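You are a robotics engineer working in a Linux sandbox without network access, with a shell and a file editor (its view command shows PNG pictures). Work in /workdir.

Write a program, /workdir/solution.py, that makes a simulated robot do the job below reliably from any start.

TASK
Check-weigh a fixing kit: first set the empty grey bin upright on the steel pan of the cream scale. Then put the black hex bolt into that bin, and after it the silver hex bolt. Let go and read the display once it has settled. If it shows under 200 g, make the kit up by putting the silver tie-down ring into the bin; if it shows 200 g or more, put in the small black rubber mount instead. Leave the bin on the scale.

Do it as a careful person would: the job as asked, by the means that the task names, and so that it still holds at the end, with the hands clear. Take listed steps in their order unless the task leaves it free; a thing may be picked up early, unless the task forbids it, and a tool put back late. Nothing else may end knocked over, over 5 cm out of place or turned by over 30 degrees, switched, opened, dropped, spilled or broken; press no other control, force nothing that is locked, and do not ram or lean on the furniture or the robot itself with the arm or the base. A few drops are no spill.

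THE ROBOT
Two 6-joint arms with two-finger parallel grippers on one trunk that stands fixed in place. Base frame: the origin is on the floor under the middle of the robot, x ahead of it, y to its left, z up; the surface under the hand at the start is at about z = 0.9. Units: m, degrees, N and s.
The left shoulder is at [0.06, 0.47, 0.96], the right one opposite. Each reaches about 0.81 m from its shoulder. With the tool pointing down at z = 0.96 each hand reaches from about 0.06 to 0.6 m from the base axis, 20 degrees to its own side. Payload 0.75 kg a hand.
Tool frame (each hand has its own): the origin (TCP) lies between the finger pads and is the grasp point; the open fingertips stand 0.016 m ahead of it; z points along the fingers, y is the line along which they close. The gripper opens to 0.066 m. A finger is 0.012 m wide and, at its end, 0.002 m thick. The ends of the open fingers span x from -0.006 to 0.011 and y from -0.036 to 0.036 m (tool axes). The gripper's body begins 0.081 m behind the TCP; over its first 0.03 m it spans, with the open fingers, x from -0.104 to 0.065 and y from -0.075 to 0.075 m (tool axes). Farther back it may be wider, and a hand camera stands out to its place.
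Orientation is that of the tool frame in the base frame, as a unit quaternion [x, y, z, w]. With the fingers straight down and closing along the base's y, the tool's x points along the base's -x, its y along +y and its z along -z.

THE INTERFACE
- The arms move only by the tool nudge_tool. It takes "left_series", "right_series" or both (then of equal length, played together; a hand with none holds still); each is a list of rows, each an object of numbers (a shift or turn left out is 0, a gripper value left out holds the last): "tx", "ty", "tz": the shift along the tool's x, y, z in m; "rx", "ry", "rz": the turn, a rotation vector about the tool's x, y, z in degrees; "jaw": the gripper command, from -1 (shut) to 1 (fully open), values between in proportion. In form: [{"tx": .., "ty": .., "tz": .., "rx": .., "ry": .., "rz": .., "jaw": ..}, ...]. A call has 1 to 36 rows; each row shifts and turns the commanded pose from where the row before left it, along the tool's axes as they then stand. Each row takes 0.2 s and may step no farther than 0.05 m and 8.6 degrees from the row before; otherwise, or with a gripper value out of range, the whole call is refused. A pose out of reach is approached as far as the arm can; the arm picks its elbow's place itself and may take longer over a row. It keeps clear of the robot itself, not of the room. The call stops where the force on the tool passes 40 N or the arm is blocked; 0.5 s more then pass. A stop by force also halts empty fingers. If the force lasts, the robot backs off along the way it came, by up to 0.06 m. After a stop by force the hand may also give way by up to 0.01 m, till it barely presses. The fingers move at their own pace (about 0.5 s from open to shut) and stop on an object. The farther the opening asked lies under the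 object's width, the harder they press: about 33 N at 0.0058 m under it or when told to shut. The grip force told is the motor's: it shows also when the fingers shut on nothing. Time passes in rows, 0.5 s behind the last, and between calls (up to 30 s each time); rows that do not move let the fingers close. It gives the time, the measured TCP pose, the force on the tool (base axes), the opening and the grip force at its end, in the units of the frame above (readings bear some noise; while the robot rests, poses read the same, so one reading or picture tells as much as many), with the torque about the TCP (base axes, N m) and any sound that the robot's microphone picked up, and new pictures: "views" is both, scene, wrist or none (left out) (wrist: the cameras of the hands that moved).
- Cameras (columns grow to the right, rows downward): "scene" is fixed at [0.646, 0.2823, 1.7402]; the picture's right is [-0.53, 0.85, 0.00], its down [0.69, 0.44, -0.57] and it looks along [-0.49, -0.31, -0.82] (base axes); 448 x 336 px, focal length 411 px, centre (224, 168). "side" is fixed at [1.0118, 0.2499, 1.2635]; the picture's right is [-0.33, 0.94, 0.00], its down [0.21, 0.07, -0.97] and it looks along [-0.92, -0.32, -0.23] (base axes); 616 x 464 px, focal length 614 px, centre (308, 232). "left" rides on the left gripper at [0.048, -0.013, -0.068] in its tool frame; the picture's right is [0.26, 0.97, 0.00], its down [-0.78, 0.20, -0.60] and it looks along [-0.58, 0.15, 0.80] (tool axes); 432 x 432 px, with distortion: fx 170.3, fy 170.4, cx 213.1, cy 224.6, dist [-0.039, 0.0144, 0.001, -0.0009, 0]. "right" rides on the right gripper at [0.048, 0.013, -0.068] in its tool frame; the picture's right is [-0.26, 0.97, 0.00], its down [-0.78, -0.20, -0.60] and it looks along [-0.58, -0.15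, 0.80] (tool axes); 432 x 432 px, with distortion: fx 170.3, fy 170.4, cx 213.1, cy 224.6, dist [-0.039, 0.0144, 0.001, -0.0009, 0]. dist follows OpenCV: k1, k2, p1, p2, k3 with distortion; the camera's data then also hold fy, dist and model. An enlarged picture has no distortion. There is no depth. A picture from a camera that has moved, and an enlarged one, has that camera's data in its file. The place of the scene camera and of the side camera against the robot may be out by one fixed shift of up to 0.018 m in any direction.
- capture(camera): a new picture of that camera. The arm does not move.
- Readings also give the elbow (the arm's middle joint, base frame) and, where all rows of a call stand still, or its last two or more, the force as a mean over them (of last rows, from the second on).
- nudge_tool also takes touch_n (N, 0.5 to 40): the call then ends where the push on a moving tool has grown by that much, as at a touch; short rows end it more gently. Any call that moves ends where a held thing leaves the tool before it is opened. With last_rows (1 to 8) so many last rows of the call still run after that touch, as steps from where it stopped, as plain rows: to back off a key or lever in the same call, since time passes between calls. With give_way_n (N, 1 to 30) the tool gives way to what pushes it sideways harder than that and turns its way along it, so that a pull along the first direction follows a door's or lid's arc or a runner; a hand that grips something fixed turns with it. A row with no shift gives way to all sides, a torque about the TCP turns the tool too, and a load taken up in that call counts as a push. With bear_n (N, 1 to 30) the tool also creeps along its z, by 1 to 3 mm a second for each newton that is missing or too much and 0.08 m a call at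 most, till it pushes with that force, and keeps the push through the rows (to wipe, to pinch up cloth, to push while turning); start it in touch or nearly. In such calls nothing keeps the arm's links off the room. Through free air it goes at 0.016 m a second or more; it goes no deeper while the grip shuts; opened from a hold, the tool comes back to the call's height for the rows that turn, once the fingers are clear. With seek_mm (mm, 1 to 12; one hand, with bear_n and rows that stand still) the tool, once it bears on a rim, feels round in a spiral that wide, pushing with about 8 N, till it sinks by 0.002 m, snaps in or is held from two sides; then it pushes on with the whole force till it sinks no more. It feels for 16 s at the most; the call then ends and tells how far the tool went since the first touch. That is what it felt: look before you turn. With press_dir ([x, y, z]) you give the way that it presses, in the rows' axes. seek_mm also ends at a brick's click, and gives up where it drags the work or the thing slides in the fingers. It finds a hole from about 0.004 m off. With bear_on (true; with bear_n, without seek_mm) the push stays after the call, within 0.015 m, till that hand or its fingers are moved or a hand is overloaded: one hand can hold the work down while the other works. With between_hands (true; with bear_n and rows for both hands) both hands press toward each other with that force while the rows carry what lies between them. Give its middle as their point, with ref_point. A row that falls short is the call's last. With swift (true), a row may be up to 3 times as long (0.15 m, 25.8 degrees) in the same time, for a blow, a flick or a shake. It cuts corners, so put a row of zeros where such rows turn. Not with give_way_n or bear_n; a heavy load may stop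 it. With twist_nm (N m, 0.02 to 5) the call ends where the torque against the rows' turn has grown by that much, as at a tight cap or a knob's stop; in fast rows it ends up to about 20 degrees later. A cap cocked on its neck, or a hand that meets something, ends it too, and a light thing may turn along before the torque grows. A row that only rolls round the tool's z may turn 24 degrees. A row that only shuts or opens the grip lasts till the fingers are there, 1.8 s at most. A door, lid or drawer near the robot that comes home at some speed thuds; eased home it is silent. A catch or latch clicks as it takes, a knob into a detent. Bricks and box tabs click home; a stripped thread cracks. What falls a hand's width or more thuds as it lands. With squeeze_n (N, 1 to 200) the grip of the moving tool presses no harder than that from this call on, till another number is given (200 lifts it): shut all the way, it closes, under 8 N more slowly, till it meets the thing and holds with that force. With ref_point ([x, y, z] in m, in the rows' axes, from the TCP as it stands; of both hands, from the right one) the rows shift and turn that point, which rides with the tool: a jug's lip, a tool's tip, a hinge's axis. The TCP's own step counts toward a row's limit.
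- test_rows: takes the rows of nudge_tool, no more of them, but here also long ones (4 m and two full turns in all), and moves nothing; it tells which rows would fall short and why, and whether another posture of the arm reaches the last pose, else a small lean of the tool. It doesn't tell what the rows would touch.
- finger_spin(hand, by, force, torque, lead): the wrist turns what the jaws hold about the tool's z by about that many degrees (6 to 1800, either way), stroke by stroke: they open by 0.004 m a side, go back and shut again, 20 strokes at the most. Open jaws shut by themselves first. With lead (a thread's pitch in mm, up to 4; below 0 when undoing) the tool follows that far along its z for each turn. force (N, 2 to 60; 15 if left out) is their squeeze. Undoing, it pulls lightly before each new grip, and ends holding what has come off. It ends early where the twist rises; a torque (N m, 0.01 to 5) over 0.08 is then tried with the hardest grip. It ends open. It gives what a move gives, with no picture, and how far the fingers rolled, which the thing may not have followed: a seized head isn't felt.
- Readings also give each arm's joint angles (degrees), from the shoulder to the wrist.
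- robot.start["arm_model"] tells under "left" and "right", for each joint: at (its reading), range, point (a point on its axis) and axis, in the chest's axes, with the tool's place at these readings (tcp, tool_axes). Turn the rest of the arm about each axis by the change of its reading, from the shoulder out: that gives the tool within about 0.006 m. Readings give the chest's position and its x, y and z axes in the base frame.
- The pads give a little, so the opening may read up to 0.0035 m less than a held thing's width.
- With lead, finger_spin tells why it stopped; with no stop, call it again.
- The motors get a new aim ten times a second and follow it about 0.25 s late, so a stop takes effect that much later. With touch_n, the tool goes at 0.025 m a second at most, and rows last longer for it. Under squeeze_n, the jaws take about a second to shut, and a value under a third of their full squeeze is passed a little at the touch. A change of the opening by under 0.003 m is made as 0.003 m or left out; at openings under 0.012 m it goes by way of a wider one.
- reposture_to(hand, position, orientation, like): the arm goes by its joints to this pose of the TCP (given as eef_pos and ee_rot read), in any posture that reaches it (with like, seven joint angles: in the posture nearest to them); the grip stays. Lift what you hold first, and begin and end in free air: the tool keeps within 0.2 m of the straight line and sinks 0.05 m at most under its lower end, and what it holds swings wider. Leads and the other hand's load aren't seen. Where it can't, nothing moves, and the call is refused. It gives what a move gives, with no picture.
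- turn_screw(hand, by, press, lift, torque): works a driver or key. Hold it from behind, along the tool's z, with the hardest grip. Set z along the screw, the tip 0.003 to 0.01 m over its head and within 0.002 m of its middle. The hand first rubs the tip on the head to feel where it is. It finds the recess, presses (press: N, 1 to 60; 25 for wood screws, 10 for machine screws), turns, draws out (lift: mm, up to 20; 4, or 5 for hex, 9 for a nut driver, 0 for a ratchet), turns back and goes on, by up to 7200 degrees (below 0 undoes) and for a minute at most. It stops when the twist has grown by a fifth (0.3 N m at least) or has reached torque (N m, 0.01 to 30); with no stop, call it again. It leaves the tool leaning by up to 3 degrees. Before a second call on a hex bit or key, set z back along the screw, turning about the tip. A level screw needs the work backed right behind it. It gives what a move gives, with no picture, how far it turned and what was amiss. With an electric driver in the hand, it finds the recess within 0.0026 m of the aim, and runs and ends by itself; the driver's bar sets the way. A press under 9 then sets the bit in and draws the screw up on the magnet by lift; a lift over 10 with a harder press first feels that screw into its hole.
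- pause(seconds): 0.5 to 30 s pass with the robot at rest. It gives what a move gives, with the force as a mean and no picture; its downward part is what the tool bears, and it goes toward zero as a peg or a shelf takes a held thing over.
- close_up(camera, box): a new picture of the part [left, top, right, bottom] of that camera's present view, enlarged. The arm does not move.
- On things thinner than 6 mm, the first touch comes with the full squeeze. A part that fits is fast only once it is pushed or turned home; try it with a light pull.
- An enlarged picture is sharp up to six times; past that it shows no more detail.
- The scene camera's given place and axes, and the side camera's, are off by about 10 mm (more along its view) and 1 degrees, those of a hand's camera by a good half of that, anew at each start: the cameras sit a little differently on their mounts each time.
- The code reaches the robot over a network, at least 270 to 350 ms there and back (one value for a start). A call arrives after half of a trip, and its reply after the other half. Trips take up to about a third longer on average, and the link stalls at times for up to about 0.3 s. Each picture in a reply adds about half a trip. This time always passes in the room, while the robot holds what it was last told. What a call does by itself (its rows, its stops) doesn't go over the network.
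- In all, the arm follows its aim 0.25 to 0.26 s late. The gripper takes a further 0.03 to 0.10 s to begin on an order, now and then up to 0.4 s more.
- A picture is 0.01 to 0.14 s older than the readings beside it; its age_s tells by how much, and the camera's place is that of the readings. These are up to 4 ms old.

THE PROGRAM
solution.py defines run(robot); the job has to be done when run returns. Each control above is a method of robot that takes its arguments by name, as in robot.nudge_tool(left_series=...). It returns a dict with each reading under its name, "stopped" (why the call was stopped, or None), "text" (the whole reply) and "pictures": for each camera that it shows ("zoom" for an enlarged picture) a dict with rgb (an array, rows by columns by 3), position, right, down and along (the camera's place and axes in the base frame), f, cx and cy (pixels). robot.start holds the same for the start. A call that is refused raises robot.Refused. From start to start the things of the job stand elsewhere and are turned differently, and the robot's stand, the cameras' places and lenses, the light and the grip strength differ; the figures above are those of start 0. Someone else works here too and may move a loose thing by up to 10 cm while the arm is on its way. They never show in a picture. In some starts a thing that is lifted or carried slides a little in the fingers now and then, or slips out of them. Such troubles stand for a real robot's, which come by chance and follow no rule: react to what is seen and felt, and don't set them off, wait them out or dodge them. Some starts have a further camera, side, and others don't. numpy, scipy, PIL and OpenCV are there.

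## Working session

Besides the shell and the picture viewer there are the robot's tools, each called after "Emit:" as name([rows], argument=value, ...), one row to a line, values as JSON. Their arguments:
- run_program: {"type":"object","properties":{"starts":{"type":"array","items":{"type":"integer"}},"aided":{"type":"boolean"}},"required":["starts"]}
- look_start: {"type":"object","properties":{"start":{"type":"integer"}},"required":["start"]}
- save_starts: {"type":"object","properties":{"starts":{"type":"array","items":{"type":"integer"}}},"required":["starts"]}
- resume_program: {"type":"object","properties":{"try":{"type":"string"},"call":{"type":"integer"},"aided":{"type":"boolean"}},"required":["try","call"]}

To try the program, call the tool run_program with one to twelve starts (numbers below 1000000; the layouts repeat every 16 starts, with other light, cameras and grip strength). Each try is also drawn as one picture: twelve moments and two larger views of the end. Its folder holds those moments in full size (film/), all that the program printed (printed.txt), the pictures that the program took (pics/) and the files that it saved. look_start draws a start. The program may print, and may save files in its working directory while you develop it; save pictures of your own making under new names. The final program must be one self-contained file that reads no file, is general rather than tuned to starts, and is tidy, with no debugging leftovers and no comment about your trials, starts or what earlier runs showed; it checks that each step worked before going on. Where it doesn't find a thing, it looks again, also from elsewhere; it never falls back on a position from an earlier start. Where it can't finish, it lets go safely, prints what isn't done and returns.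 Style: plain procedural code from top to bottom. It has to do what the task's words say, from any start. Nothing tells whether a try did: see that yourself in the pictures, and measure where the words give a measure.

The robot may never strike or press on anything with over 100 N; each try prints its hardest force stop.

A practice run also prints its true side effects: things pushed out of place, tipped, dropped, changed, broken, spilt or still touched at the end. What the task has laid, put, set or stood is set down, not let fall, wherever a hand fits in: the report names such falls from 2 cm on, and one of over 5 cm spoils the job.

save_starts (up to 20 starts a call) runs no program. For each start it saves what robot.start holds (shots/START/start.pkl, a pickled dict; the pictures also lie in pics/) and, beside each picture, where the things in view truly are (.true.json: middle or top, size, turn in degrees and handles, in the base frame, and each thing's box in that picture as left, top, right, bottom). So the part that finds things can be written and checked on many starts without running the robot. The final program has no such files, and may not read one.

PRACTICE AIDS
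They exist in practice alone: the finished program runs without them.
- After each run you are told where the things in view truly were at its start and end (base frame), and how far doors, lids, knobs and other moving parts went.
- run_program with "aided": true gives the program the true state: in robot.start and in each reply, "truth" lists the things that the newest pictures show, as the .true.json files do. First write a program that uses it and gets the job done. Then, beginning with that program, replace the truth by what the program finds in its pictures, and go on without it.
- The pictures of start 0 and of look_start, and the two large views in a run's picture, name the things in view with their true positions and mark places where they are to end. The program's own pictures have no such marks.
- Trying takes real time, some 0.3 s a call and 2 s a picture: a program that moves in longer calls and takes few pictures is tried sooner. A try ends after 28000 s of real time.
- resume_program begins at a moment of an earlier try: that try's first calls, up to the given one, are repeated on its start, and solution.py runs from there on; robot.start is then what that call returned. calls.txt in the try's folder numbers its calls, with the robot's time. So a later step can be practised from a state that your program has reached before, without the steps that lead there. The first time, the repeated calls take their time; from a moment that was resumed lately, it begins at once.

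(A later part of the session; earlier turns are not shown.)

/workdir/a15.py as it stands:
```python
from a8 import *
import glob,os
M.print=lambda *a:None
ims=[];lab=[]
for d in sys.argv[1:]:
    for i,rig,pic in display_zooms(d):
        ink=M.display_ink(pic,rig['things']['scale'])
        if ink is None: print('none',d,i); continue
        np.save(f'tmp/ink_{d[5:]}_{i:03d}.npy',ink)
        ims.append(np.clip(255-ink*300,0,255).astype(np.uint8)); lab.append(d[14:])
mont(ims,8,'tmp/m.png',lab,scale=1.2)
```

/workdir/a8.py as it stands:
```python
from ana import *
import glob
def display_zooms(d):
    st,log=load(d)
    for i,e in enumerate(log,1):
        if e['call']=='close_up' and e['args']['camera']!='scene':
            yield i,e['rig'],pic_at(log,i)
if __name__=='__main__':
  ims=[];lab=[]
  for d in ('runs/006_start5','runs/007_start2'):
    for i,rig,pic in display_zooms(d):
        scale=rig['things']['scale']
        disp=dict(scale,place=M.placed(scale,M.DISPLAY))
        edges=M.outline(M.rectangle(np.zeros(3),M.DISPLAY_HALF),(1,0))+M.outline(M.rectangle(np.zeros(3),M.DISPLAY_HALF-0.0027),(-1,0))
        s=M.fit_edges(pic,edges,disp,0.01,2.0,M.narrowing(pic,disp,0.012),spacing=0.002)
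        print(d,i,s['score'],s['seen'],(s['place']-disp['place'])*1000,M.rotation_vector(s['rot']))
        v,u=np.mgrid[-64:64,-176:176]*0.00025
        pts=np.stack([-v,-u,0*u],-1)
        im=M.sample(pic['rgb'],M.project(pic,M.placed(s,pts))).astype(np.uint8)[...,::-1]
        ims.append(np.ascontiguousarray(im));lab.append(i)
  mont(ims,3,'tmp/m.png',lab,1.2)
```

Emit:
run_program(starts=[3,6,7,8,9,10], aided=true)

```text
start 3: the program ran to its end; ended at 222 s after 145 calls; force stops 0; side effects: none; picture: runs/009_start3/film.png
truly, at the start (base frame, m): parts bin middle [0.363, 0.296, 0.925], turned -125.0 degrees; parts scale pan top [0.465, 0.0, 0.941], turned -90.0 degrees; hex bolt middle [0.536, -0.3, 0.907], turned -44.0 degrees; hex bolt middle [0.432, -0.204, 0.907], turned 33.0 degrees; tie-down ring middle [0.311, -0.199, 0.907], turned 131.0 degrees; rubber mount middle [0.376, -0.343, 0.92], turned -132.0 degrees; scale tare button middle [0.367, -0.055, 0.935], slid to -0.0 (shut 0.0, open 0.002); parts scale middle [0.44, 0.0, 0.92], turned -90.0 degrees; first pronged nut middle [0.6, -0.17, 0.925], slid to 0.0 (shut 0.0, open 0.008); mounting block middle [0.6, -0.17, 0.909], turned -87.0 degrees; second pronged nut middle [0.6, -0.27, 0.925], slid to 0.0 (shut 0.0, open 0.008); mounting block middle [0.6, -0.27, 0.909], turned -92.0 degrees; wire connector middle [0.57, -0.02, 0.908], turned -60.0 degrees; wire connector middle [0.6, -0.06, 0.908], turned -100.0 degrees; insulating tape middle [0.57, 0.19, 0.909], turned -90.0 degrees; test battery middle [0.59, 0.1, 0.927], turned -93.0 degrees
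truly, at the end (base frame, m): parts bin middle [0.458, -0.013, 0.966], turned -179.0 degrees; parts scale pan top [0.465, 0.0, 0.941], turned -90.0 degrees; hex bolt middle [0.454, -0.029, 0.952], turned 87.0 degrees; hex bolt middle [0.442, 0.025, 0.952], turned 12.0 degrees; tie-down ring middle [0.47, -0.008, 0.958], turned 110.0 degrees; rubber mount middle [0.376, -0.343, 0.92], turned -132.0 degrees; scale tare button middle [0.367, -0.055, 0.935], slid to -0.0 (shut 0.0, open 0.002); third pronged nut middle [0.6, -0.37, 0.925], slid to 0.0 (shut 0.0, open 0.008); strip fuse middle [0.57, 0.47, 0.906], turned -93.0 degrees
truly, parts that move: scale tare button slides from 0 (shut) to 2 (open) mm: -0 at the start, -0 to -0 on the way, -0 at the end; first pronged nut slides from 0 (shut) to 8 (open) mm: 0 at the start, 0 to 0 on the way, 0 at the end; second pronged nut slides from 0 (shut) to 8 (open) mm: 0 at the start, 0 to 0 on the way, 0 at the end; third pronged nut slides from 0 (shut) to 8 (open) mm: 0 at the start, 0 to 0 on the way, 0 at the end; relays drawer slides from 0 (shut) to 368 (open) mm: 0 at the start, 0 to 0 on the way, 0 at the end
[144]    window 1.0 1.0 [ 0.7  1.9 -0.4]

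start 6: the program ran to its end; ended at 249 s after 159 calls; force stops 0; side effects: none; picture: runs/009_start6/film.png
truly, at the start (base frame, m): parts bin middle [0.423, 0.256, 0.925], turned -169.0 degrees; parts scale pan top [0.465, 0.05, 0.941], turned -90.0 degrees; hex bolt middle [0.491, -0.168, 0.907], turned -35.0 degrees; hex bolt middle [0.436, -0.084, 0.907], turned -106.0 degrees; tie-down ring middle [0.347, -0.088, 0.907], turned 69.0 degrees; rubber mount middle [0.334, -0.36, 0.92], turned 146.0 degrees; scale tare button middle [0.367, -0.005, 0.935], slid to -0.0 (shut 0.0, open 0.002); parts scale middle [0.44, 0.05, 0.92], turned -90.0 degrees; test battery middle [0.59, 0.15, 0.927], turned -93.0 degrees; insulating tape middle [0.57, 0.24, 0.909], turned -90.0 degrees; wire connector middle [0.57, 0.03, 0.908], turned -60.0 degrees; first pronged nut middle [0.6, -0.12, 0.925], slid to 0.0 (shut 0.0, open 0.008); mounting block middle [0.6, -0.12, 0.909], turned -87.0 degrees; second pronged nut middle [0.6, -0.22, 0.925], slid to 0.0 (shut 0.0, open 0.008); wire connector middle [0.6, -0.01, 0.908], turned -100.0 degrees; test battery middle [0.665, 0.15, 0.927], turned -91.0 degrees
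truly, at the end (base frame, m): parts bin middle [0.46, 0.037, 0.966], turned 180.0 degrees; parts scale pan top [0.465, 0.05, 0.941], turned -90.0 degrees; hex bolt middle [0.488, 0.022, 0.952], turned 69.0 degrees; hex bolt middle [0.477, 0.063, 0.952], turned -123.0 degrees; tie-down ring middle [0.455, 0.041, 0.958], turned -84.0 degrees; rubber mount middle [0.334, -0.36, 0.92], turned 146.0 degrees; scale tare button middle [0.367, -0.005, 0.935], slid to -0.0 (shut 0.0, open 0.002); parts scale middle [0.44, 0.05, 0.92], turned -90.0 degrees; puck light middle [0.58, -0.45, 0.908], turned -90.0 degrees; insulating tape middle [0.57, 0.24, 0.909], turned -90.0 degrees; third pronged nut middle [0.6, -0.32, 0.925], slid to 0.0 (shut 0.0, open 0.008)
truly, parts that move: scale tare button slides from 0 (shut) to 2 (open) mm: -0 at the start, -0 to -0 on the way, -0 at the end; first pronged nut slides from 0 (shut) to 8 (open) mm: 0 at the start, 0 to 0 on the way, 0 at the end; second pronged nut slides from 0 (shut) to 8 (open) mm: 0 at the start, 0 to 0 on the way, 0 at the end; third pronged nut slides from 0 (shut) to 8 (open) mm: 0 at the start, 0 to 0 on the way, 0 at the end
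[158]    window 1.0 1.0 [ 1.3  2.2 -0.6]

start 7: the program ran to its end; ended at 245 s after 157 calls; force stops 0; side effects: none; picture: runs/009_start7/film.png
truly, at the start (base frame, m): parts bin middle [0.38, 0.298, 0.925], turned -136.0 degrees; parts scale pan top [0.415, 0.0, 0.941], turned -90.0 degrees; hex bolt middle [0.34, -0.247, 0.907], turned 105.0 degrees; hex bolt middle [0.453, -0.272, 0.907], turned -1.0 degrees; tie-down ring middle [0.336, -0.144, 0.907], turned -155.0 degrees; rubber mount middle [0.24, -0.33, 0.92], turned -149.0 degrees; scale tare button middle [0.317, -0.055, 0.935], slid to -0.0 (shut 0.0, open 0.002); parts scale middle [0.39, 0.0, 0.92], turned -90.0 degrees; test battery middle [0.54, 0.1, 0.927], turned -93.0 degrees; insulating tape middle [0.52, 0.19, 0.909], turned -90.0 degrees; wire connector middle [0.52, -0.02, 0.908], turned -60.0 degrees; first pronged nut middle [0.55, -0.17, 0.925], slid to 0.0 (shut 0.0, open 0.008); mounting block middle [0.55, -0.17, 0.909], turned -87.0 degrees; wire connector middle [0.55, -0.06, 0.908], turned -100.0 degrees; second pronged nut middle [0.55, -0.27, 0.925], slid to 0.0 (shut 0.0, open 0.008); mounting block middle [0.55, -0.27, 0.909], turned -92.0 degrees
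truly, at the end (base frame, m): parts bin middle [0.408, -0.01, 0.966], turned 179.0 degrees; parts scale pan top [0.415, 0.0, 0.941], turned -90.0 degrees; hex bolt middle [0.431, -0.049, 0.952], turned 57.0 degrees; hex bolt middle [0.401, -0.03, 0.952], turned 81.0 degrees; tie-down ring middle [0.411, -0.009, 0.959], turned 113.0 degrees; rubber mount middle [0.24, -0.33, 0.92], turned -149.0 degrees; scale tare button middle [0.317, -0.055, 0.935], slid to -0.0 (shut 0.0, open 0.002); third pronged nut middle [0.55, -0.37, 0.925], slid to 0.0 (shut 0.0, open 0.008); strip fuse middle [0.52, 0.47, 0.906], turned -93.0 degrees; second pronged nut middle [0.55, -0.27, 0.925], slid to 0.0 (shut 0.0, open 0.008); mounting block middle [0.55, -0.37, 0.909], turned -95.0 degrees; mounting block middle [0.55, -0.27, 0.909], turned -92.0 degrees; puck light middle [0.53, -0.5, 0.908], turned -90.0 degrees; insulating tape middle [0.52, 0.19, 0.909], turned -90.0 degrees; strip fuse middle [0.56, 0.47, 0.906], turned -93.0 degrees; test probe middle [0.565, 0.345, 0.905], turned 180.0 degrees
truly, parts that move: scale tare button slides from 0 (shut) to 2 (open) mm: -0 at the start, -0 to -0 on the way, -0 at the end; first pronged nut slides from 0 (shut) to 8 (open) mm: 0 at the start, 0 to 0 on the way, 0 at the end; second pronged nut slides from 0 (shut) to 8 (open) mm: 0 at the start, 0 to 0 on the way, 0 at the end; third pronged nut slides from 0 (shut) to 8 (open) mm: 0 at the start, 0 to 0 on the way, 0 at the end
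[156]    window 1.0 1.0 [ 1.3 -0.2  0. ]

start 8: the program ran to its end; ended at 213 s after 139 calls; force stops 0; side effects: none; picture: runs/009_start8/film.png
truly, at the start (base frame, m): parts bin middle [0.427, 0.315, 0.925], turned 90.0 degrees; parts scale pan top [0.465, 0.05, 0.941], turned -90.0 degrees; hex bolt middle [0.534, -0.154, 0.907], turned 25.0 degrees; hex bolt middle [0.44, -0.269, 0.907], turned 32.0 degrees; tie-down ring middle [0.309, -0.122, 0.907], turned 170.0 degrees; rubber mount middle [0.433, -0.186, 0.92], turned 4.0 degrees; scale tare button middle [0.367, -0.005, 0.935], slid to -0.0 (shut 0.0, open 0.002); parts scale middle [0.44, 0.05, 0.92], turned -90.0 degrees; first pronged nut middle [0.6, -0.12, 0.925], slid to 0.0 (shut 0.0, open 0.008); wire connector middle [0.57, 0.03, 0.908], turned -60.0 degrees; test battery middle [0.59, 0.15, 0.927], turned -93.0 degrees; mounting block middle [0.6, -0.12, 0.909], turned -87.0 degrees; wire connector middle [0.6, -0.01, 0.908], turned -100.0 degrees; insulating tape middle [0.57, 0.24, 0.909], turned -90.0 degrees; second pronged nut middle [0.6, -0.22, 0.925], slid to 0.0 (shut 0.0, open 0.008); mounting block middle [0.6, -0.22, 0.909], turned -92.0 degrees
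truly, at the end (base frame, m): parts bin middle [0.46, 0.035, 0.966], turned 1.0 degrees; parts scale pan top [0.465, 0.05, 0.941], turned -90.0 degrees; hex bolt middle [0.474, 0.018, 0.951], turned 86.0 degrees; hex bolt middle [0.462, 0.047, 0.951], turned 83.0 degrees; tie-down ring middle [0.477, 0.062, 0.958], turned 113.0 degrees; rubber mount middle [0.433, -0.186, 0.92], turned 4.0 degrees; scale tare button middle [0.367, -0.005, 0.935], slid to -0.0 (shut 0.0, open 0.002); parts scale middle [0.44, 0.05, 0.92], turned -90.0 degrees
truly, parts that move: scale tare button slides from 0 (shut) to 2 (open) mm: -0 at the start, -0 to -0 on the way, -0 at the end; first pronged nut slides from 0 (shut) to 8 (open) mm: 0 at the start, 0 to 0 on the way, 0 at the end; second pronged nut slides from 0 (shut) to 8 (open) mm: 0 at the start, 0 to 0 on the way, 0 at the end; third pronged nut slides from 0 (shut) to 8 (open) mm: 0 at the start, 0 to 0 on the way, 0 at the end; relays drawer slides from 0 (shut) to 368 (open) mm: 0 at the start, 0 to 0 on the way, 0 at the end
[138]    window 1.0 1.0 [ 0.5  1.7 -1.3]

start 9: the program ran to its end; ended at 247 s after 160 calls; force stops 0; side effects: none; picture: runs/009_start9/film.png
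truly, at the start (base frame, m): parts bin middle [0.316, 0.308, 0.925], turned 97.0 degrees; parts scale pan top [0.415, 0.0, 0.941], turned -90.0 degrees; hex bolt middle [0.396, -0.154, 0.907], turned -142.0 degrees; hex bolt middle [0.39, -0.343, 0.907], turned -70.0 degrees; tie-down ring middle [0.281, -0.19, 0.907], turned -20.0 degrees; rubber mount middle [0.278, -0.393, 0.92], turned 88.0 degrees; scale tare button middle [0.317, -0.055, 0.935], slid to -0.0 (shut 0.0, open 0.002); parts scale middle [0.39, 0.0, 0.92], turned -90.0 degrees; first pronged nut middle [0.55, -0.17, 0.925], slid to 0.0 (shut 0.0, open 0.008); mounting block middle [0.55, -0.17, 0.909], turned -87.0 degrees; test battery middle [0.54, 0.1, 0.927], turned -93.0 degrees; second pronged nut middle [0.55, -0.27, 0.925], slid to 0.0 (shut 0.0, open 0.008); mounting block middle [0.55, -0.27, 0.909], turned -92.0 degrees; insulating tape middle [0.52, 0.19, 0.909], turned -90.0 degrees; wire connector middle [0.52, -0.02, 0.908], turned -60.0 degrees; wire connector middle [0.55, -0.06, 0.908], turned -100.0 degrees
truly, at the end (base frame, m): parts bin middle [0.407, -0.008, 0.966], turned 180.0 degrees; parts scale pan top [0.415, 0.0, 0.941], turned -90.0 degrees; hex bolt middle [0.427, -0.042, 0.952], turned -107.0 degrees; hex bolt middle [0.397, -0.023, 0.952], turned 82.0 degrees; tie-down ring middle [0.408, 0.019, 0.956], turned -57.0 degrees; rubber mount middle [0.278, -0.393, 0.92], turned 88.0 degrees; scale tare button middle [0.317, -0.055, 0.935], slid to -0.0 (shut 0.0, open 0.002); third pronged nut middle [0.55, -0.37, 0.925], slid to 0.0 (shut 0.0, open 0.008); mounting block middle [0.55, -0.37, 0.909], turned -95.0 degrees; second pronged nut middle [0.55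, -0.27, 0.925], slid to 0.0 (shut 0.0, open 0.008); strip fuse middle [0.52, 0.47, 0.906], turned -93.0 degrees; puck light middle [0.53, -0.5, 0.908], turned -90.0 degrees; mounting block middle [0.55, -0.27, 0.909], turned -92.0 degrees; insulating tape middle [0.52, 0.19, 0.909], turned -90.0 degrees; test probe middle [0.565, 0.345, 0.905], turned 180.0 degrees; strip fuse middle [0.56, 0.47, 0.906], turned -93.0 degrees
truly, parts that move: scale tare button slides from 0 (shut) to 2 (open) mm: -0 at the start, -0 to -0 on the way, -0 at the end; first pronged nut slides from 0 (shut) to 8 (open) mm: 0 at the start, 0 to 0 on the way, 0 at the end; second pronged nut slides from 0 (shut) to 8 (open) mm: 0 at the start, 0 to 0 on the way, 0 at the end; third pronged nut slides from 0 (shut) to 8 (open) mm: 0 at the start, 0 to 0 on the way, 0 at the end; relays drawer slides from 0 (shut) to 368 (open) mm: 0 at the start, 0 to 0 on the way, 0 at the end; pliers drawer slides from 0 (shut) to 368 (open) mm: 0 at the start, 0 to 0 on the way, 0 at the end
[159]    window 1.0 1.0 [ 1.4  1.  -0.1]

start 10: the program ran to its end; ended at 236 s after 144 calls; force stops 0; side effects: none; picture: runs/009_start10/film.png
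truly, at the start (base frame, m): parts bin middle [0.339, 0.215, 0.925], turned -69.0 degrees; parts scale pan top [0.415, 0.0, 0.941], turned -90.0 degrees; hex bolt middle [0.463, -0.283, 0.907], turned -93.0 degrees; hex bolt middle [0.401, -0.253, 0.907], turned 138.0 degrees; tie-down ring middle [0.315, -0.198, 0.907], turned 26.0 degrees; rubber mount middle [0.254, -0.237, 0.92], turned -89.0 degrees; scale tare button middle [0.317, -0.055, 0.935], slid to -0.0 (shut 0.0, open 0.002); parts scale middle [0.39, 0.0, 0.92], turned -90.0 degrees; test battery middle [0.54, 0.1, 0.927], turned -93.0 degrees; wire connector middle [0.52, -0.02, 0.908], turned -60.0 degrees; insulating tape middle [0.52, 0.19, 0.909], turned -90.0 degrees; first pronged nut middle [0.55, -0.17, 0.925], slid to 0.0 (shut 0.0, open 0.008); second pronged nut middle [0.55, -0.27, 0.925], slid to 0.0 (shut 0.0, open 0.008); mounting block middle [0.55, -0.17, 0.909], turned -87.0 degrees; mounting block middle [0.55, -0.27, 0.909], turned -92.0 degrees; wire connector middle [0.55, -0.06, 0.908], turned -100.0 degrees
truly, at the end (base frame, m): parts bin middle [0.409, -0.011, 0.966], turned -1.0 degrees; parts scale pan top [0.415, 0.0, 0.941], turned -90.0 degrees; hex bolt middle [0.436, -0.043, 0.952], turned -110.0 degrees; hex bolt middle [0.428, 0.015, 0.952], turned -129.0 degrees; tie-down ring middle [0.415, -0.02, 0.959], turned -85.0 degrees; rubber mount middle [0.254, -0.237, 0.92], turned -89.0 degrees; scale tare button middle [0.317, -0.055, 0.935], slid to -0.0 (shut 0.0, open 0.002); third pronged nut middle [0.55, -0.37, 0.925], slid to 0.0 (shut 0.0, open 0.008); strip fuse middle [0.52, 0.47, 0.906], turned -93.0 degrees; second pronged nut middle [0.55,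 -0.27, 0.925], slid to 0.0 (shut 0.0, open 0.008); mounting block middle [0.55, -0.37, 0.909], turned -95.0 degrees; mounting block middle [0.55, -0.27, 0.909], turned -92.0 degrees; puck light middle [0.53, -0.5, 0.908], turned -90.0 degrees; insulating tape middle [0.52, 0.19, 0.909], turned -90.0 degrees; strip fuse middle [0.56, 0.47, 0.906], turned -93.0 degrees; first pronged nut middle [0.55, -0.17, 0.925], slid to 0.0 (shut 0.0, open 0.008)
truly, parts that move: scale tare button slides from 0 (shut) to 2 (open) mm: -0 at the start, -0 to -0 on the way, -0 at the end; first pronged nut slides from 0 (shut) to 8 (open) mm: 0 at the start, 0 to 0 on the way, 0 at the end; second pronged nut slides from 0 (shut) to 8 (open) mm: 0 at the start, 0 to 0 on the way, 0 at the end; third pronged nut slides from 0 (shut) to 8 (open) mm: 0 at the start, 0 to 0 on the way, 0 at the end
[143]    window 1.0 1.0 [ 1.3  1.6 -1.4]
```

```bash
cd /workdir && python3 a15.py runs/008_start{0,1,4} runs/009_start*; grep -h -E 'STOP|SOUND|wrong' runs/009_start*/out.txt | cut -c1-260; grep -h eased runs/009_start*/out.txt | tr '\n' ' '
```

```text
[125] STOP: stopped in row 4 (right hand): the held thing left the tool; the commanded pose is now the measured one
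[67]    eased [ 1.5 -2.6 -2. ] [104]    eased [-0.1  1.5 -0.9] [137]    eased [-0.3 -2.4  1.8] [69]    eased [-2.9 -0.7  1.2] [103]    eased [-0.9 -0.7  1.7] [138]    eased [0.8 0.5 4.1] [78]    eased [1.6 0.7 0.4] [112]    eased [-0.3  1.   1.1] [152]    eased [ 2.8 -0.   2.4] [80]    eased [-0.4 -1.5 -6.3] [116]    eased [-2.4 -0.6  0.6] [150]    eased [ 0.  -1.7 -2.1] [64]    eased [-0.7  1.   0.3] [95]    eased [-0.4  2.   8.4] [132]    eased [ 0.8 -0.  -1.7] [69]    eased [-0.3 -2.3 -6.8] [103]    eased [-2.5 -0.1  3.5] [153]    eased [-0.6 -1.5  7.8] 
```

View /workdir/tmp/m.png

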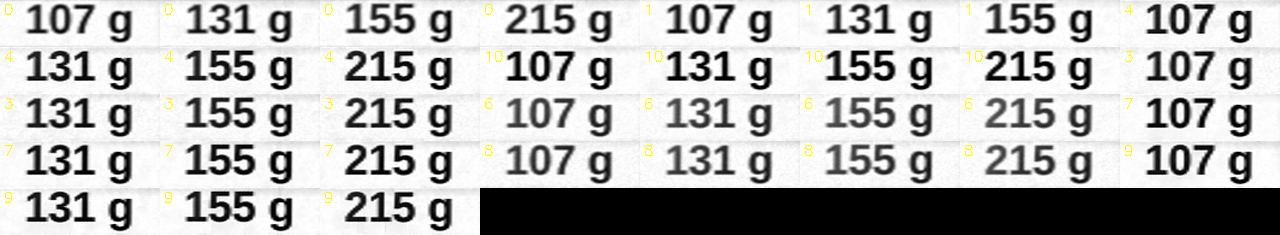

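```bash
cd /workdir && wc -l main.py devtail.py && sed -n 1,420p main.py
```

```text
 1029 main.py
   34 devtail.py
 1063 total
"""Check-weigh a fixing kit: bin on the scale, two bolts in, read the display, add the ring or the mount.

All places are kept in one level frame tied to the scale. Each camera, and with it each hand, is
brought into that frame by fitting the scale's outline in its pictures. Lengths are in m, angles in degrees.
"""
from itertools import product

import cv2
import numpy as np
from scipy import ndimage
from scipy.optimize import least_squares
from scipy.spatial.transform import Rotation

TABLE_Z = 0.9
UP = np.array([0.0, 0.0, 1.0])

# The scale, from the middle of its foot; x points from the display to the pan.
PAN, PAN_HALF = np.array([0.025, 0.0, 0.041]), np.array([0.068, 0.088])
DISPLAY, DISPLAY_HALF = np.array([-0.0712, 0.0296, 0.037]), np.array([0.0134, 0.0381])
WINDOW_HALF = np.array([0.01, 0.0347])
BIN_HALF, BIN_HEIGHT, BIN_WALL = np.array([0.0536, 0.0637]), 0.05, 0.0021

# The gripper and the arm.
TIP, FULL_OPENING = 0.016, 0.066
WRIST_REACH = 0.585
CARRY_Z = TABLE_Z + 0.135
RELEASE, STRAIGHT, BIN_FLOOR = 0.012, 0.025, 0.003

# For each part: its shape, the point to pinch (across its y), its width there, and the fingertips' height.
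PARTS = {
    "black bolt": {"shape": "bolt", "pinch": (0, 0, 0.0065), "width": 0.012, "opening": 0.034, "tips": 0.0},
    "silver bolt": {"shape": "bolt", "pinch": (0, 0, 0.0065), "width": 0.012, "opening": 0.034, "tips": 0.0},
    "tie-down ring": {"shape": "ring", "pinch": (-0.015, 0, 0.0075), "width": 0.038, "opening": 0.058, "tips": 0.0},
    "rubber mount": {"shape": "mount", "pinch": (0, 0, 0.015), "width": 0.029, "opening": 0.05, "tips": 0.0},
}


class Trouble(Exception):
    """A step that cannot be finished."""


# ---------------------------------------------------------------- geometry

def turn(axis, degrees):
    return Rotation.from_euler(axis, degrees, degrees=True).as_matrix()


def rotation_vector(rot):
    return Rotation.from_matrix(rot).as_rotvec(degrees=True)


def from_vector(vector):
    return Rotation.from_rotvec(vector, degrees=True).as_matrix()


def bearing(vector):
    return np.degrees(np.arctan2(vector[1], vector[0]))


def wrap(degrees, period=360):
    return (degrees + period / 2) % period - period / 2


def at_height(point, z):
    return np.array([point[0], point[1], z])


def hand_rotation(heading, tilt=0.0, lean=0.0):
    """Fingers down, closing across the heading; tilt points them along it and lean to its left."""
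    return turn("z", heading) @ turn("y", -tilt) @ turn("x", lean) @ np.diag([-1.0, 1.0, -1.0])


def box(low, high):
    return np.array([[x, y, z] for x in (low[0], high[0]) for y in (low[1], high[1]) for z in (low[2], high[2])])


def rod(a, b, radius, sides=12):
    a, b = np.array(a, float), np.array(b, float)
    u = np.cross(b - a, UP if a[2] == b[2] else [1, 0, 0])
    v = np.cross(b - a, u)
    angles = np.arange(sides)[:, None] * 2 * np.pi / sides
    rim = radius * (np.cos(angles) * u / np.linalg.norm(u) + np.sin(angles) * v / np.linalg.norm(v))
    return np.concatenate([a + rim, b + rim])


def rectangle(centre, half):
    return [centre + np.array([a * half[0], b * half[1], 0]) for a, b in ((-1, -1), (1, -1), (1, 1), (-1, 1))]


HOOP = [(0.009 + 0.0155 * np.cos(a), 0.0155 * np.sin(a), 0.004) for a in np.radians(np.arange(0, 361, 30))]
SOLIDS = {
    "bolt": [rod((-0.021, 0, 0.0065), (-0.014, 0, 0.0065), 0.0075, 6),
             rod((-0.014, 0, 0.0065), (0.021, 0, 0.0065), 0.004)],
    "ring": [box((-0.0265, -0.0195, 0.001), (-0.0075, 0.0195, 0.0145))]
            + [rod(a, b, 0.0027, 6) for a, b in zip(HOOP, HOOP[1:])],
    "mount": [rod((0, 0, 0), (0, 0, 0.022), 0.015), rod((0, 0, 0.022), (0, 0, 0.04), 0.003)],
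    "bin": [np.array(rectangle(0 * UP, BIN_HALF - BIN_WALL) + rectangle(BIN_HEIGHT * UP, BIN_HALF))],
    "scale": [box((-0.098, -0.093, 0), (0.098, 0.093, 0.03)),
              np.array(rectangle(PAN, PAN_HALF)), np.array(rectangle(DISPLAY, DISPLAY_HALF))],
}
SYMMETRY = {"bolt": 360, "ring": 360, "mount": 1, "bin": 180, "scale": 360}


def placed(thing, points):
    """Points given in a thing's own axes, in the common frame."""
    return thing["place"] + np.asarray(points, float) @ thing["rot"].T


def finger_corners(width, side, z):
    """The cross-section of one wedge-shaped finger at the tool's z."""
    back = TIP - z
    inner = width / 2 + 0.001
    return np.array([[x, side * y, z] for x in (-0.0048 - 0.186 * back, 0.0048 + 0.222 * back)
                     for y in (inner, inner + 0.002 + 0.37 * back)])


def finger_points(width):
    return np.concatenate([finger_corners(width, side, z) for side in (-1, 1) for z in np.linspace(TIP, -0.06, 16)])


def gripper_points(width):
    body = [[x, y, -0.081] for x in np.linspace(-0.104, 0.065, 7) for y in np.linspace(-0.075, 0.075, 7)]
    return np.concatenate([finger_points(width), body])


def clearance(points, things):
    """The least distance from the points to the things' bounding boxes; below zero inside."""
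    least = 1.0
    for thing in things:
        corners = np.concatenate(SOLIDS[thing["shape"]])
        local = (points - thing["place"]) @ thing["rot"]
        beyond = np.maximum(corners.min(0) - local, local - corners.max(0))
        least = min(least, (np.linalg.norm(np.maximum(beyond, 0), axis=1) + np.minimum(beyond.max(1), 0)).min())
    return least


# ---------------------------------------------------------------- pictures

def project(pic, points):
    d = np.asarray(points, float) - pic["position"]
    depth = np.maximum(d @ pic["along"], 1e-3)
    x, y = d @ pic["right"] / depth, d @ pic["down"] / depth
    if "dist" in pic:
        k1, k2, p1, p2, k3 = pic["dist"]
        r2 = np.minimum(x * x + y * y, 4.0)
        gain = 1 + r2 * (k1 + r2 * (k2 + r2 * k3))
        x, y = (x * gain + 2 * p1 * x * y + p2 * (r2 + 2 * x * x),
                y * gain + 2 * p2 * x * y + p1 * (r2 + 2 * y * y))
    return np.stack([pic["cx"] - 0.5 + pic["f"] * x, pic["cy"] - 0.5 + pic.get("fy", pic["f"]) * y], -1)


def sample(image, uv):
    flat = np.clip(uv, -1e4, 1e4).astype(np.float32).reshape(uv.shape[0], -1, 2)
    values = cv2.remap(image.astype(np.float32), flat[..., 0], flat[..., 1], cv2.INTER_LINEAR)
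    return values.reshape(uv.shape[:-1] + image.shape[2:])


def blank_out(pic, points, margin=2):
    """Mark the part of the picture that these points span as hidden."""
    hidden = np.zeros(pic["clear"].shape, np.uint8)
    cv2.fillConvexPoly(hidden, cv2.convexHull(np.clip(project(pic, points), -1e4, 1e4).astype(np.int32)), 1)
    pic["clear"] = pic["clear"] * (1 - cv2.dilate(hidden, np.ones((2 * margin + 1,) * 2)))


def top_view(pic, centre, count, step):
    """The level plane through centre as seen from above (rows along x), and which of it is table in view."""
    offsets = np.arange(-count, count + 1) * step
    points = centre + np.stack(np.meshgrid(offsets, offsets, [0], indexing="ij"), -1)[:, :, 0]
    uv = project(pic, points)
    normal, edge = pic["table"]
    return sample(pic["rgb"], uv), (sample(pic["clear"], uv) > 0.99) & (points @ normal > edge)


def silhouette(shape, eye, yaw, count, step):
    """How much less warm than wood a shape makes the top view, seen from eye (relative to its foot)."""
    paint = np.zeros((6 * count + 3,) * 2, np.uint8)
    for k, solid in enumerate(SOLIDS[shape]):
        points = solid @ turn("z", yaw).T
        flat = eye[:2] + (points - eye)[:, :2] * eye[2] / (eye[2] - points[:, 2:])
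        corners = np.round((flat[:, ::-1] * 3 / step + 3 * count + 1) * 16).astype(np.int32)
        cream = shape == "scale" and k == 0
        cv2.fillConvexPoly(paint, cv2.convexHull(corners), 140 if cream else 255, cv2.LINE_8, 4)
    return cv2.resize(paint.astype(np.float32) / 255, (2 * count + 1,) * 2, interpolation=cv2.INTER_AREA)


def best_peaks(shape, scores, yaws, centre, step, apart, keep):
    """The highest separate peaks of a stack of score maps, one map for each yaw."""
    best = np.max(scores, 0).astype(np.float32)
    peaks = np.argwhere((best == ndimage.maximum_filter(best, apart)) & (best > 0.2))
    peaks = sorted(peaks, key=lambda ij: -best[ij[0], ij[1]])[:keep]
    return [{"shape": shape, "place": centre + np.r_[(ij - len(best) // 2) * step, 0], "score": best[ij[0], ij[1]],
             "rot": turn("z", yaws[np.argmax([score[ij[0], ij[1]] for score in scores])])} for ij in peaks]


def match(pic, shape, centre, radius, yaws, step, keep=1):
    """The best places for a shape around centre, by its outline against the warm-coloured wood."""
    eye = pic["position"] - centre
    corners = np.concatenate(SOLIDS[shape])
    rise = corners[:, 2].max() / eye[2]
    margin = 0.014 if shape in ("bin", "scale") else 0.008
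    extent = (np.linalg.norm(corners[:, :2], axis=1).max() + rise * np.linalg.norm(eye[:2])) / (1 - rise)
    size = int((extent + margin) / step) + 1
    rgb, valid = top_view(pic, centre, int(radius / step) + size, step)
    if valid.mean() < 0.03 or not 0 < rise < 0.7:
        return []
    warmth = rgb[..., 0] - rgb[..., 2]
    wood = max(np.percentile(warmth[valid], 80), 25)
    valid = valid.astype(np.float32)
    grey = valid * (1 - np.clip(warmth / wood, 0, 1.1)).astype(np.float32)
    scores = []
    for yaw in yaws:
        paint = silhouette(shape, eye, yaw, size, step)
        near = (ndimage.distance_transform_edt(paint < 0.3) * step < margin).astype(np.float32)
        paint = cv2.GaussianBlur(paint, (0, 0), 0.7) * near
        n, g, gg, t, tt, gt = (cv2.matchTemplate(a, b, cv2.TM_CCORR) for a, b in (
            (valid, near), (grey, near), (grey * grey, near), (valid, paint), (valid, paint * paint), (grey, paint)))
        n = np.maximum(n, 1)
        spread = np.maximum(tt - t * t / n, 1) * (np.maximum(gg - g * g / n, 0) + 0.01 * n)
        scores.append((gt - g * t / n) / np.sqrt(spread) * np.clip(t / paint.sum() / 0.8, 0, 1))
    return best_peaks(shape, scores, yaws, centre, step, size, keep)


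def search(pic, shape, centre, radius, keep=3):
    """Match from coarse to fine; the candidates, best first."""
    step = 0.004 if shape in ("bin", "scale") else 0.0015
    yaws = np.arange(0, SYMMETRY[shape], 15)
    found = []
    for rough in match(pic, shape, np.array(centre, float), radius, yaws, step, keep):
        for nearer in match(pic, shape, rough["place"], 6 * step, yaws, step):
            close_yaws = bearing(nearer["rot"][:, 0]) + np.arange(-10, 11, 2)[:SYMMETRY[shape]]
            found += match(pic, shape, nearer["place"], 3 * step, close_yaws, step / 2)
    return sorted(found, key=lambda thing: -thing["score"])


def colours(pic, thing):
    """The colours inside a thing's outline, in units of the brightness around it."""
    step = 0.003 if thing["shape"] == "bin" else 0.0008
    rgb, valid = top_view(pic, thing["place"], 80, step)
    paint = silhouette(thing["shape"], pic["position"] - thing["place"], bearing(thing["rot"][:, 0]), 80, step)
    core = cv2.erode(paint, np.ones((3, 3))) > 0.5
    around = ndimage.distance_transform_edt(paint < 0.5) // 8 == 1
    if not (core & valid).any() or not (around & valid).any():
        return np.zeros((1, 3))
    return rgb[core & valid] / max(np.percentile(rgb.mean(2)[around & valid], 60), 1)


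# ---------------------------------------------------------------- edge fits
# An edge is (start, end, kind). kind weighs the rise in (light, warmth) to its right; (0, 0) takes any change.

def edge_points(edges, spacing):
    points, ways, kinds = [], [], []
    for a, b, kind in edges:
        count = max(4, int(np.linalg.norm(b - a) / spacing))
        points.append(a + np.linspace(0.08, 0.92, count)[:, None] * (b - a))
        ways.append(np.tile((b - a) / np.linalg.norm(b - a), (count, 1)))
        kinds.append(np.tile(kind, (count, 1)))
    return np.concatenate(points), np.concatenate(ways), np.concatenate(kinds)


def edge_axes(pic, points, ways):
    """Edge points in the picture, with the directions along and across their edges."""
    uv = project(pic, points)
    along = project(pic, points + 0.001 * ways) - uv
    along /= np.linalg.norm(along, axis=-1, keepdims=True) + 1e-9
    return uv, along, along[..., ::-1] * [-1, 1]


def light_and_warmth(rgb):
    rgb = cv2.GaussianBlur(rgb.astype(np.float32), (0, 0), 0.8)
    light = rgb.mean(2)
    return np.dstack([light / max(np.percentile(light, 70), 20), 8 * (rgb[..., 0] - rgb[..., 2]) / (3 * light + 40)])


def fit_edges(pic, edges, thing, shifts, turns, reaches, pivot=None, spacing=0.004):
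    """Move a thing until its edges lie on those in the picture.

    shifts and turns say how far it may be off on each axis, reaches how many pixels each round looks across
    an edge. "score" is the share of its visible edges that were met, "seen" the share that is visible.
    """
    points, ways, kinds = edge_points(edges, spacing)
    image = light_and_warmth(pic["rgb"])
    pivot = thing["place"] if pivot is None else pivot

    def moved(x):
        swing = from_vector(x[3:] * turns)
        return dict(thing, place=pivot + swing @ (thing["place"] - pivot) + x[:3] * shifts, rot=swing @ thing["rot"])

    def misfit(x):
        return ((project(pic, placed(moved(x), points[good])) - target) * across[good]).sum(1)

    def residuals(x):
        off = misfit(x) / max(0.7, reach / 3)
        return np.r_[np.sign(off) * np.sqrt(np.log1p(off ** 2)), x]

    x = np.zeros(6)
    for reach in reaches:
        uv, along, across = edge_axes(pic, placed(moved(x), points), ways @ moved(x)["rot"].T)
        steps = np.arange(-reach - 1.5, reach + 1.6, 0.25)
        grid = (uv[:, None, None] + steps[:, None, None] * across[:, None, None]
                + np.arange(-2, 3)[:, None] * along[:, None, None])
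        clear = sample(pic["clear"], grid).min(2) > 0.9
        seen = clear[:, np.abs(steps) < 3.6].all(1)
        profile = sample(image, grid).mean(2)
        rise = profile[:, 10:] - profile[:, :-10]
        strength = np.where(kinds.any(1)[:, None], (rise * kinds[:, None]).sum(2), np.linalg.norm(rise, axis=2))
        middle, offsets = strength[:, 1:-1], steps[6:-6]
        peak = (middle >= strength[:, 2:]) & (middle >= strength[:, :-2]) & clear[:, 12:] & clear[:, :-12]
        merit = np.sqrt(np.where(peak & (middle > 0.04), middle, 0)) * np.exp(-0.5 * (offsets / reach) ** 2)
        good = seen & (merit.max(1) > 0)
        if good.sum() < 12:
            return dict(thing, score=0.0, seen=0.0)
        target = (uv + offsets[merit.argmax(1), None] * across)[good]
        x = least_squares(residuals, x, max_nfev=8).x
    close = np.abs(misfit(x)) < max(1.2, pixels_for(pic, thing, 0.001))
    return dict(moved(x), score=close.sum() / seen.sum(), seen=seen.mean())


def best_of(fits):
    return max(fits, key=lambda fit: fit["score"], default={"score": 0.0})


def outline(corners, kind):
    return [(a, b, kind) for a, b in zip(corners, corners[1:] + corners[:1])]


def pixels_for(pic, thing, distance):
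    return distance * pic["f"] / np.linalg.norm(thing["place"] - pic["position"])


def narrowing(pic, thing, distance):
    """Reaches for fit_edges that start at about this distance and end at two pixels."""
    return np.geomspace(max(pixels_for(pic, thing, distance), 4), max(pixels_for(pic, thing, 0.0015), 2), 7)


def fit_scale(pic, scale, shifts, turns, pivot=None):
    edges = outline(rectangle(PAN, PAN_HALF), (0, 1)) + outline(rectangle(DISPLAY, DISPLAY_HALF), (0.5, 0.5))
    return fit_edges(pic, edges, scale, shifts, turns, narrowing(pic, scale, 0.015), pivot)


def fit_bin(pic, bin_, shifts, turns, distance=0.015, on_wood=True):
    """Fit the bin; on the wood its unmistakable outline is fitted first."""
    eye = (pic["position"] - bin_["place"]) @ bin_["rot"]
    contour, inside = [], outline(rectangle(BIN_HEIGHT * UP, BIN_HALF - BIN_WALL), (1, 0))
    for rim, foot in zip(outline(rectangle(BIN_HEIGHT * UP, BIN_HALF), (-1, 0)),
                         outline(rectangle(0 * UP, BIN_HALF - 0.001), None)):
        facing = np.cross(rim[1] - rim[0], UP) @ (eye - rim[0]) > 0
        contour.append((foot if facing else rim)[:2])
        inside += [rim] if facing else []
    if on_wood:
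        bin_ = fit_edges(pic, [(a, b, (0, 1)) for a, b in contour], bin_, shifts, turns, narrowing(pic, bin_, distance))
        distance = 0.003
    edges = [(a, b, (0, 0)) for a, b in contour] + inside
    return fit_edges(pic, edges, bin_, shifts, turns, narrowing(pic, bin_, distance))


def fit_fingers(pic, tool, width):
    """Where the fingers appear in their hand's own picture."""
    edges = []
    for side in (-1, 1):
        tip, base = finger_corners(width, side, TIP), finger_corners(width, side, -0.015)
        edges += [(a, b, (-side, 0)) for a, b in ((base[0], tip[0]), (tip[0], tip[2]), (tip[3], base[3]))]
    points, ways, kinds = edge_points(edges, 0.004)
    light = np.log(cv2.GaussianBlur(pic["rgb"].astype(np.float32).mean(2), (0, 0), 1.5) + 12)
    outward = 3 * kinds[:, :1] * edge_axes(pic, placed(tool, points), ways @ tool["rot"].T)[2]
    shifts = np.stack(np.meshgrid(*[np.linspace(-0.024, 0.024, 25)] * 3), -1).reshape(-1, 1, 3)
    uv = project(pic, placed(tool, points + shifts))
    contrast = np.minimum(sample(light, uv + outward) - sample(light, uv - outward), 1).mean(1)
    rough = dict(tool, place=placed(tool, shifts[contrast.argmax(), 0]))
    return fit_edges(pic, edges, rough, 0.005, 0.01, (5, 3, 2), spacing=0.002)


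# ---------------------------------------------------------------- the robot

def set_up(robot):
    """The program's state: readings, each camera's correction, each arm's command, and the things found."""
    start = robot.start
    rig = {"robot": robot, "readings": dict(start), "things": {}, "in bin": [], "table": (UP, 0.0)}
    for camera, pic in start["pictures"].items():
        rig[camera] = {"skew": np.eye(3), "shift": np.zeros(3), "mount": np.zeros(3), "view": pic}
    for hand in ("left", "right"):
        model = start["arm_model"][hand]
        joints = np.array(model["point"])
        rig[hand].update(
            aim=read_pose(rig, hand),
            shoulder=start["chest position"] + joints[1] @ np.array(start["chest axes"]),
            links=np.linalg.norm(np.diff([joints[1], joints[3], joints[5], model["tcp"]], axis=0), axis=1))
    return rig


def read_pose(rig, hand):
    readings = rig["readings"]
    return np.array(readings[hand + "_eef_pos"]), Rotation.from_quat(readings[hand + "_ee_rot"]).as_matrix()


def tool_of(rig, hand):
    position, rot = read_pose(rig, hand)
    return {"place": position + rig[hand]["shift"], "rot": rig[hand]["skew"] @ rot}


def opening_of(rig, hand):
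    return rig["readings"][hand + "_grip_width"]


def corrected(rig, camera, pic):
    """A picture with its camera's place and axes in the common frame, and the fingers marked as hidden."""
    state = rig[camera]
    pic = dict(pic, clear=np.ones(pic["rgb"].shape[:2], np.float32), table=rig["table"])
    for axis in ("right", "down", "along"):
        pic[axis] = state["skew"] @ pic[axis]
    if "aim" not in state:
        return dict(pic, position=pic["position"] + state["shift"])
    tool = tool_of(rig, camera)
    offset = state["skew"] @ (pic["position"] - read_pose(rig, camera)[0])
    pic["position"] = placed(tool, state["mount"]) + offset
    for finger in np.split(finger_points(opening_of(rig, camera)), 2):
        blank_out(pic, placed(tool, finger))
    return pic


def look(rig, camera):
```

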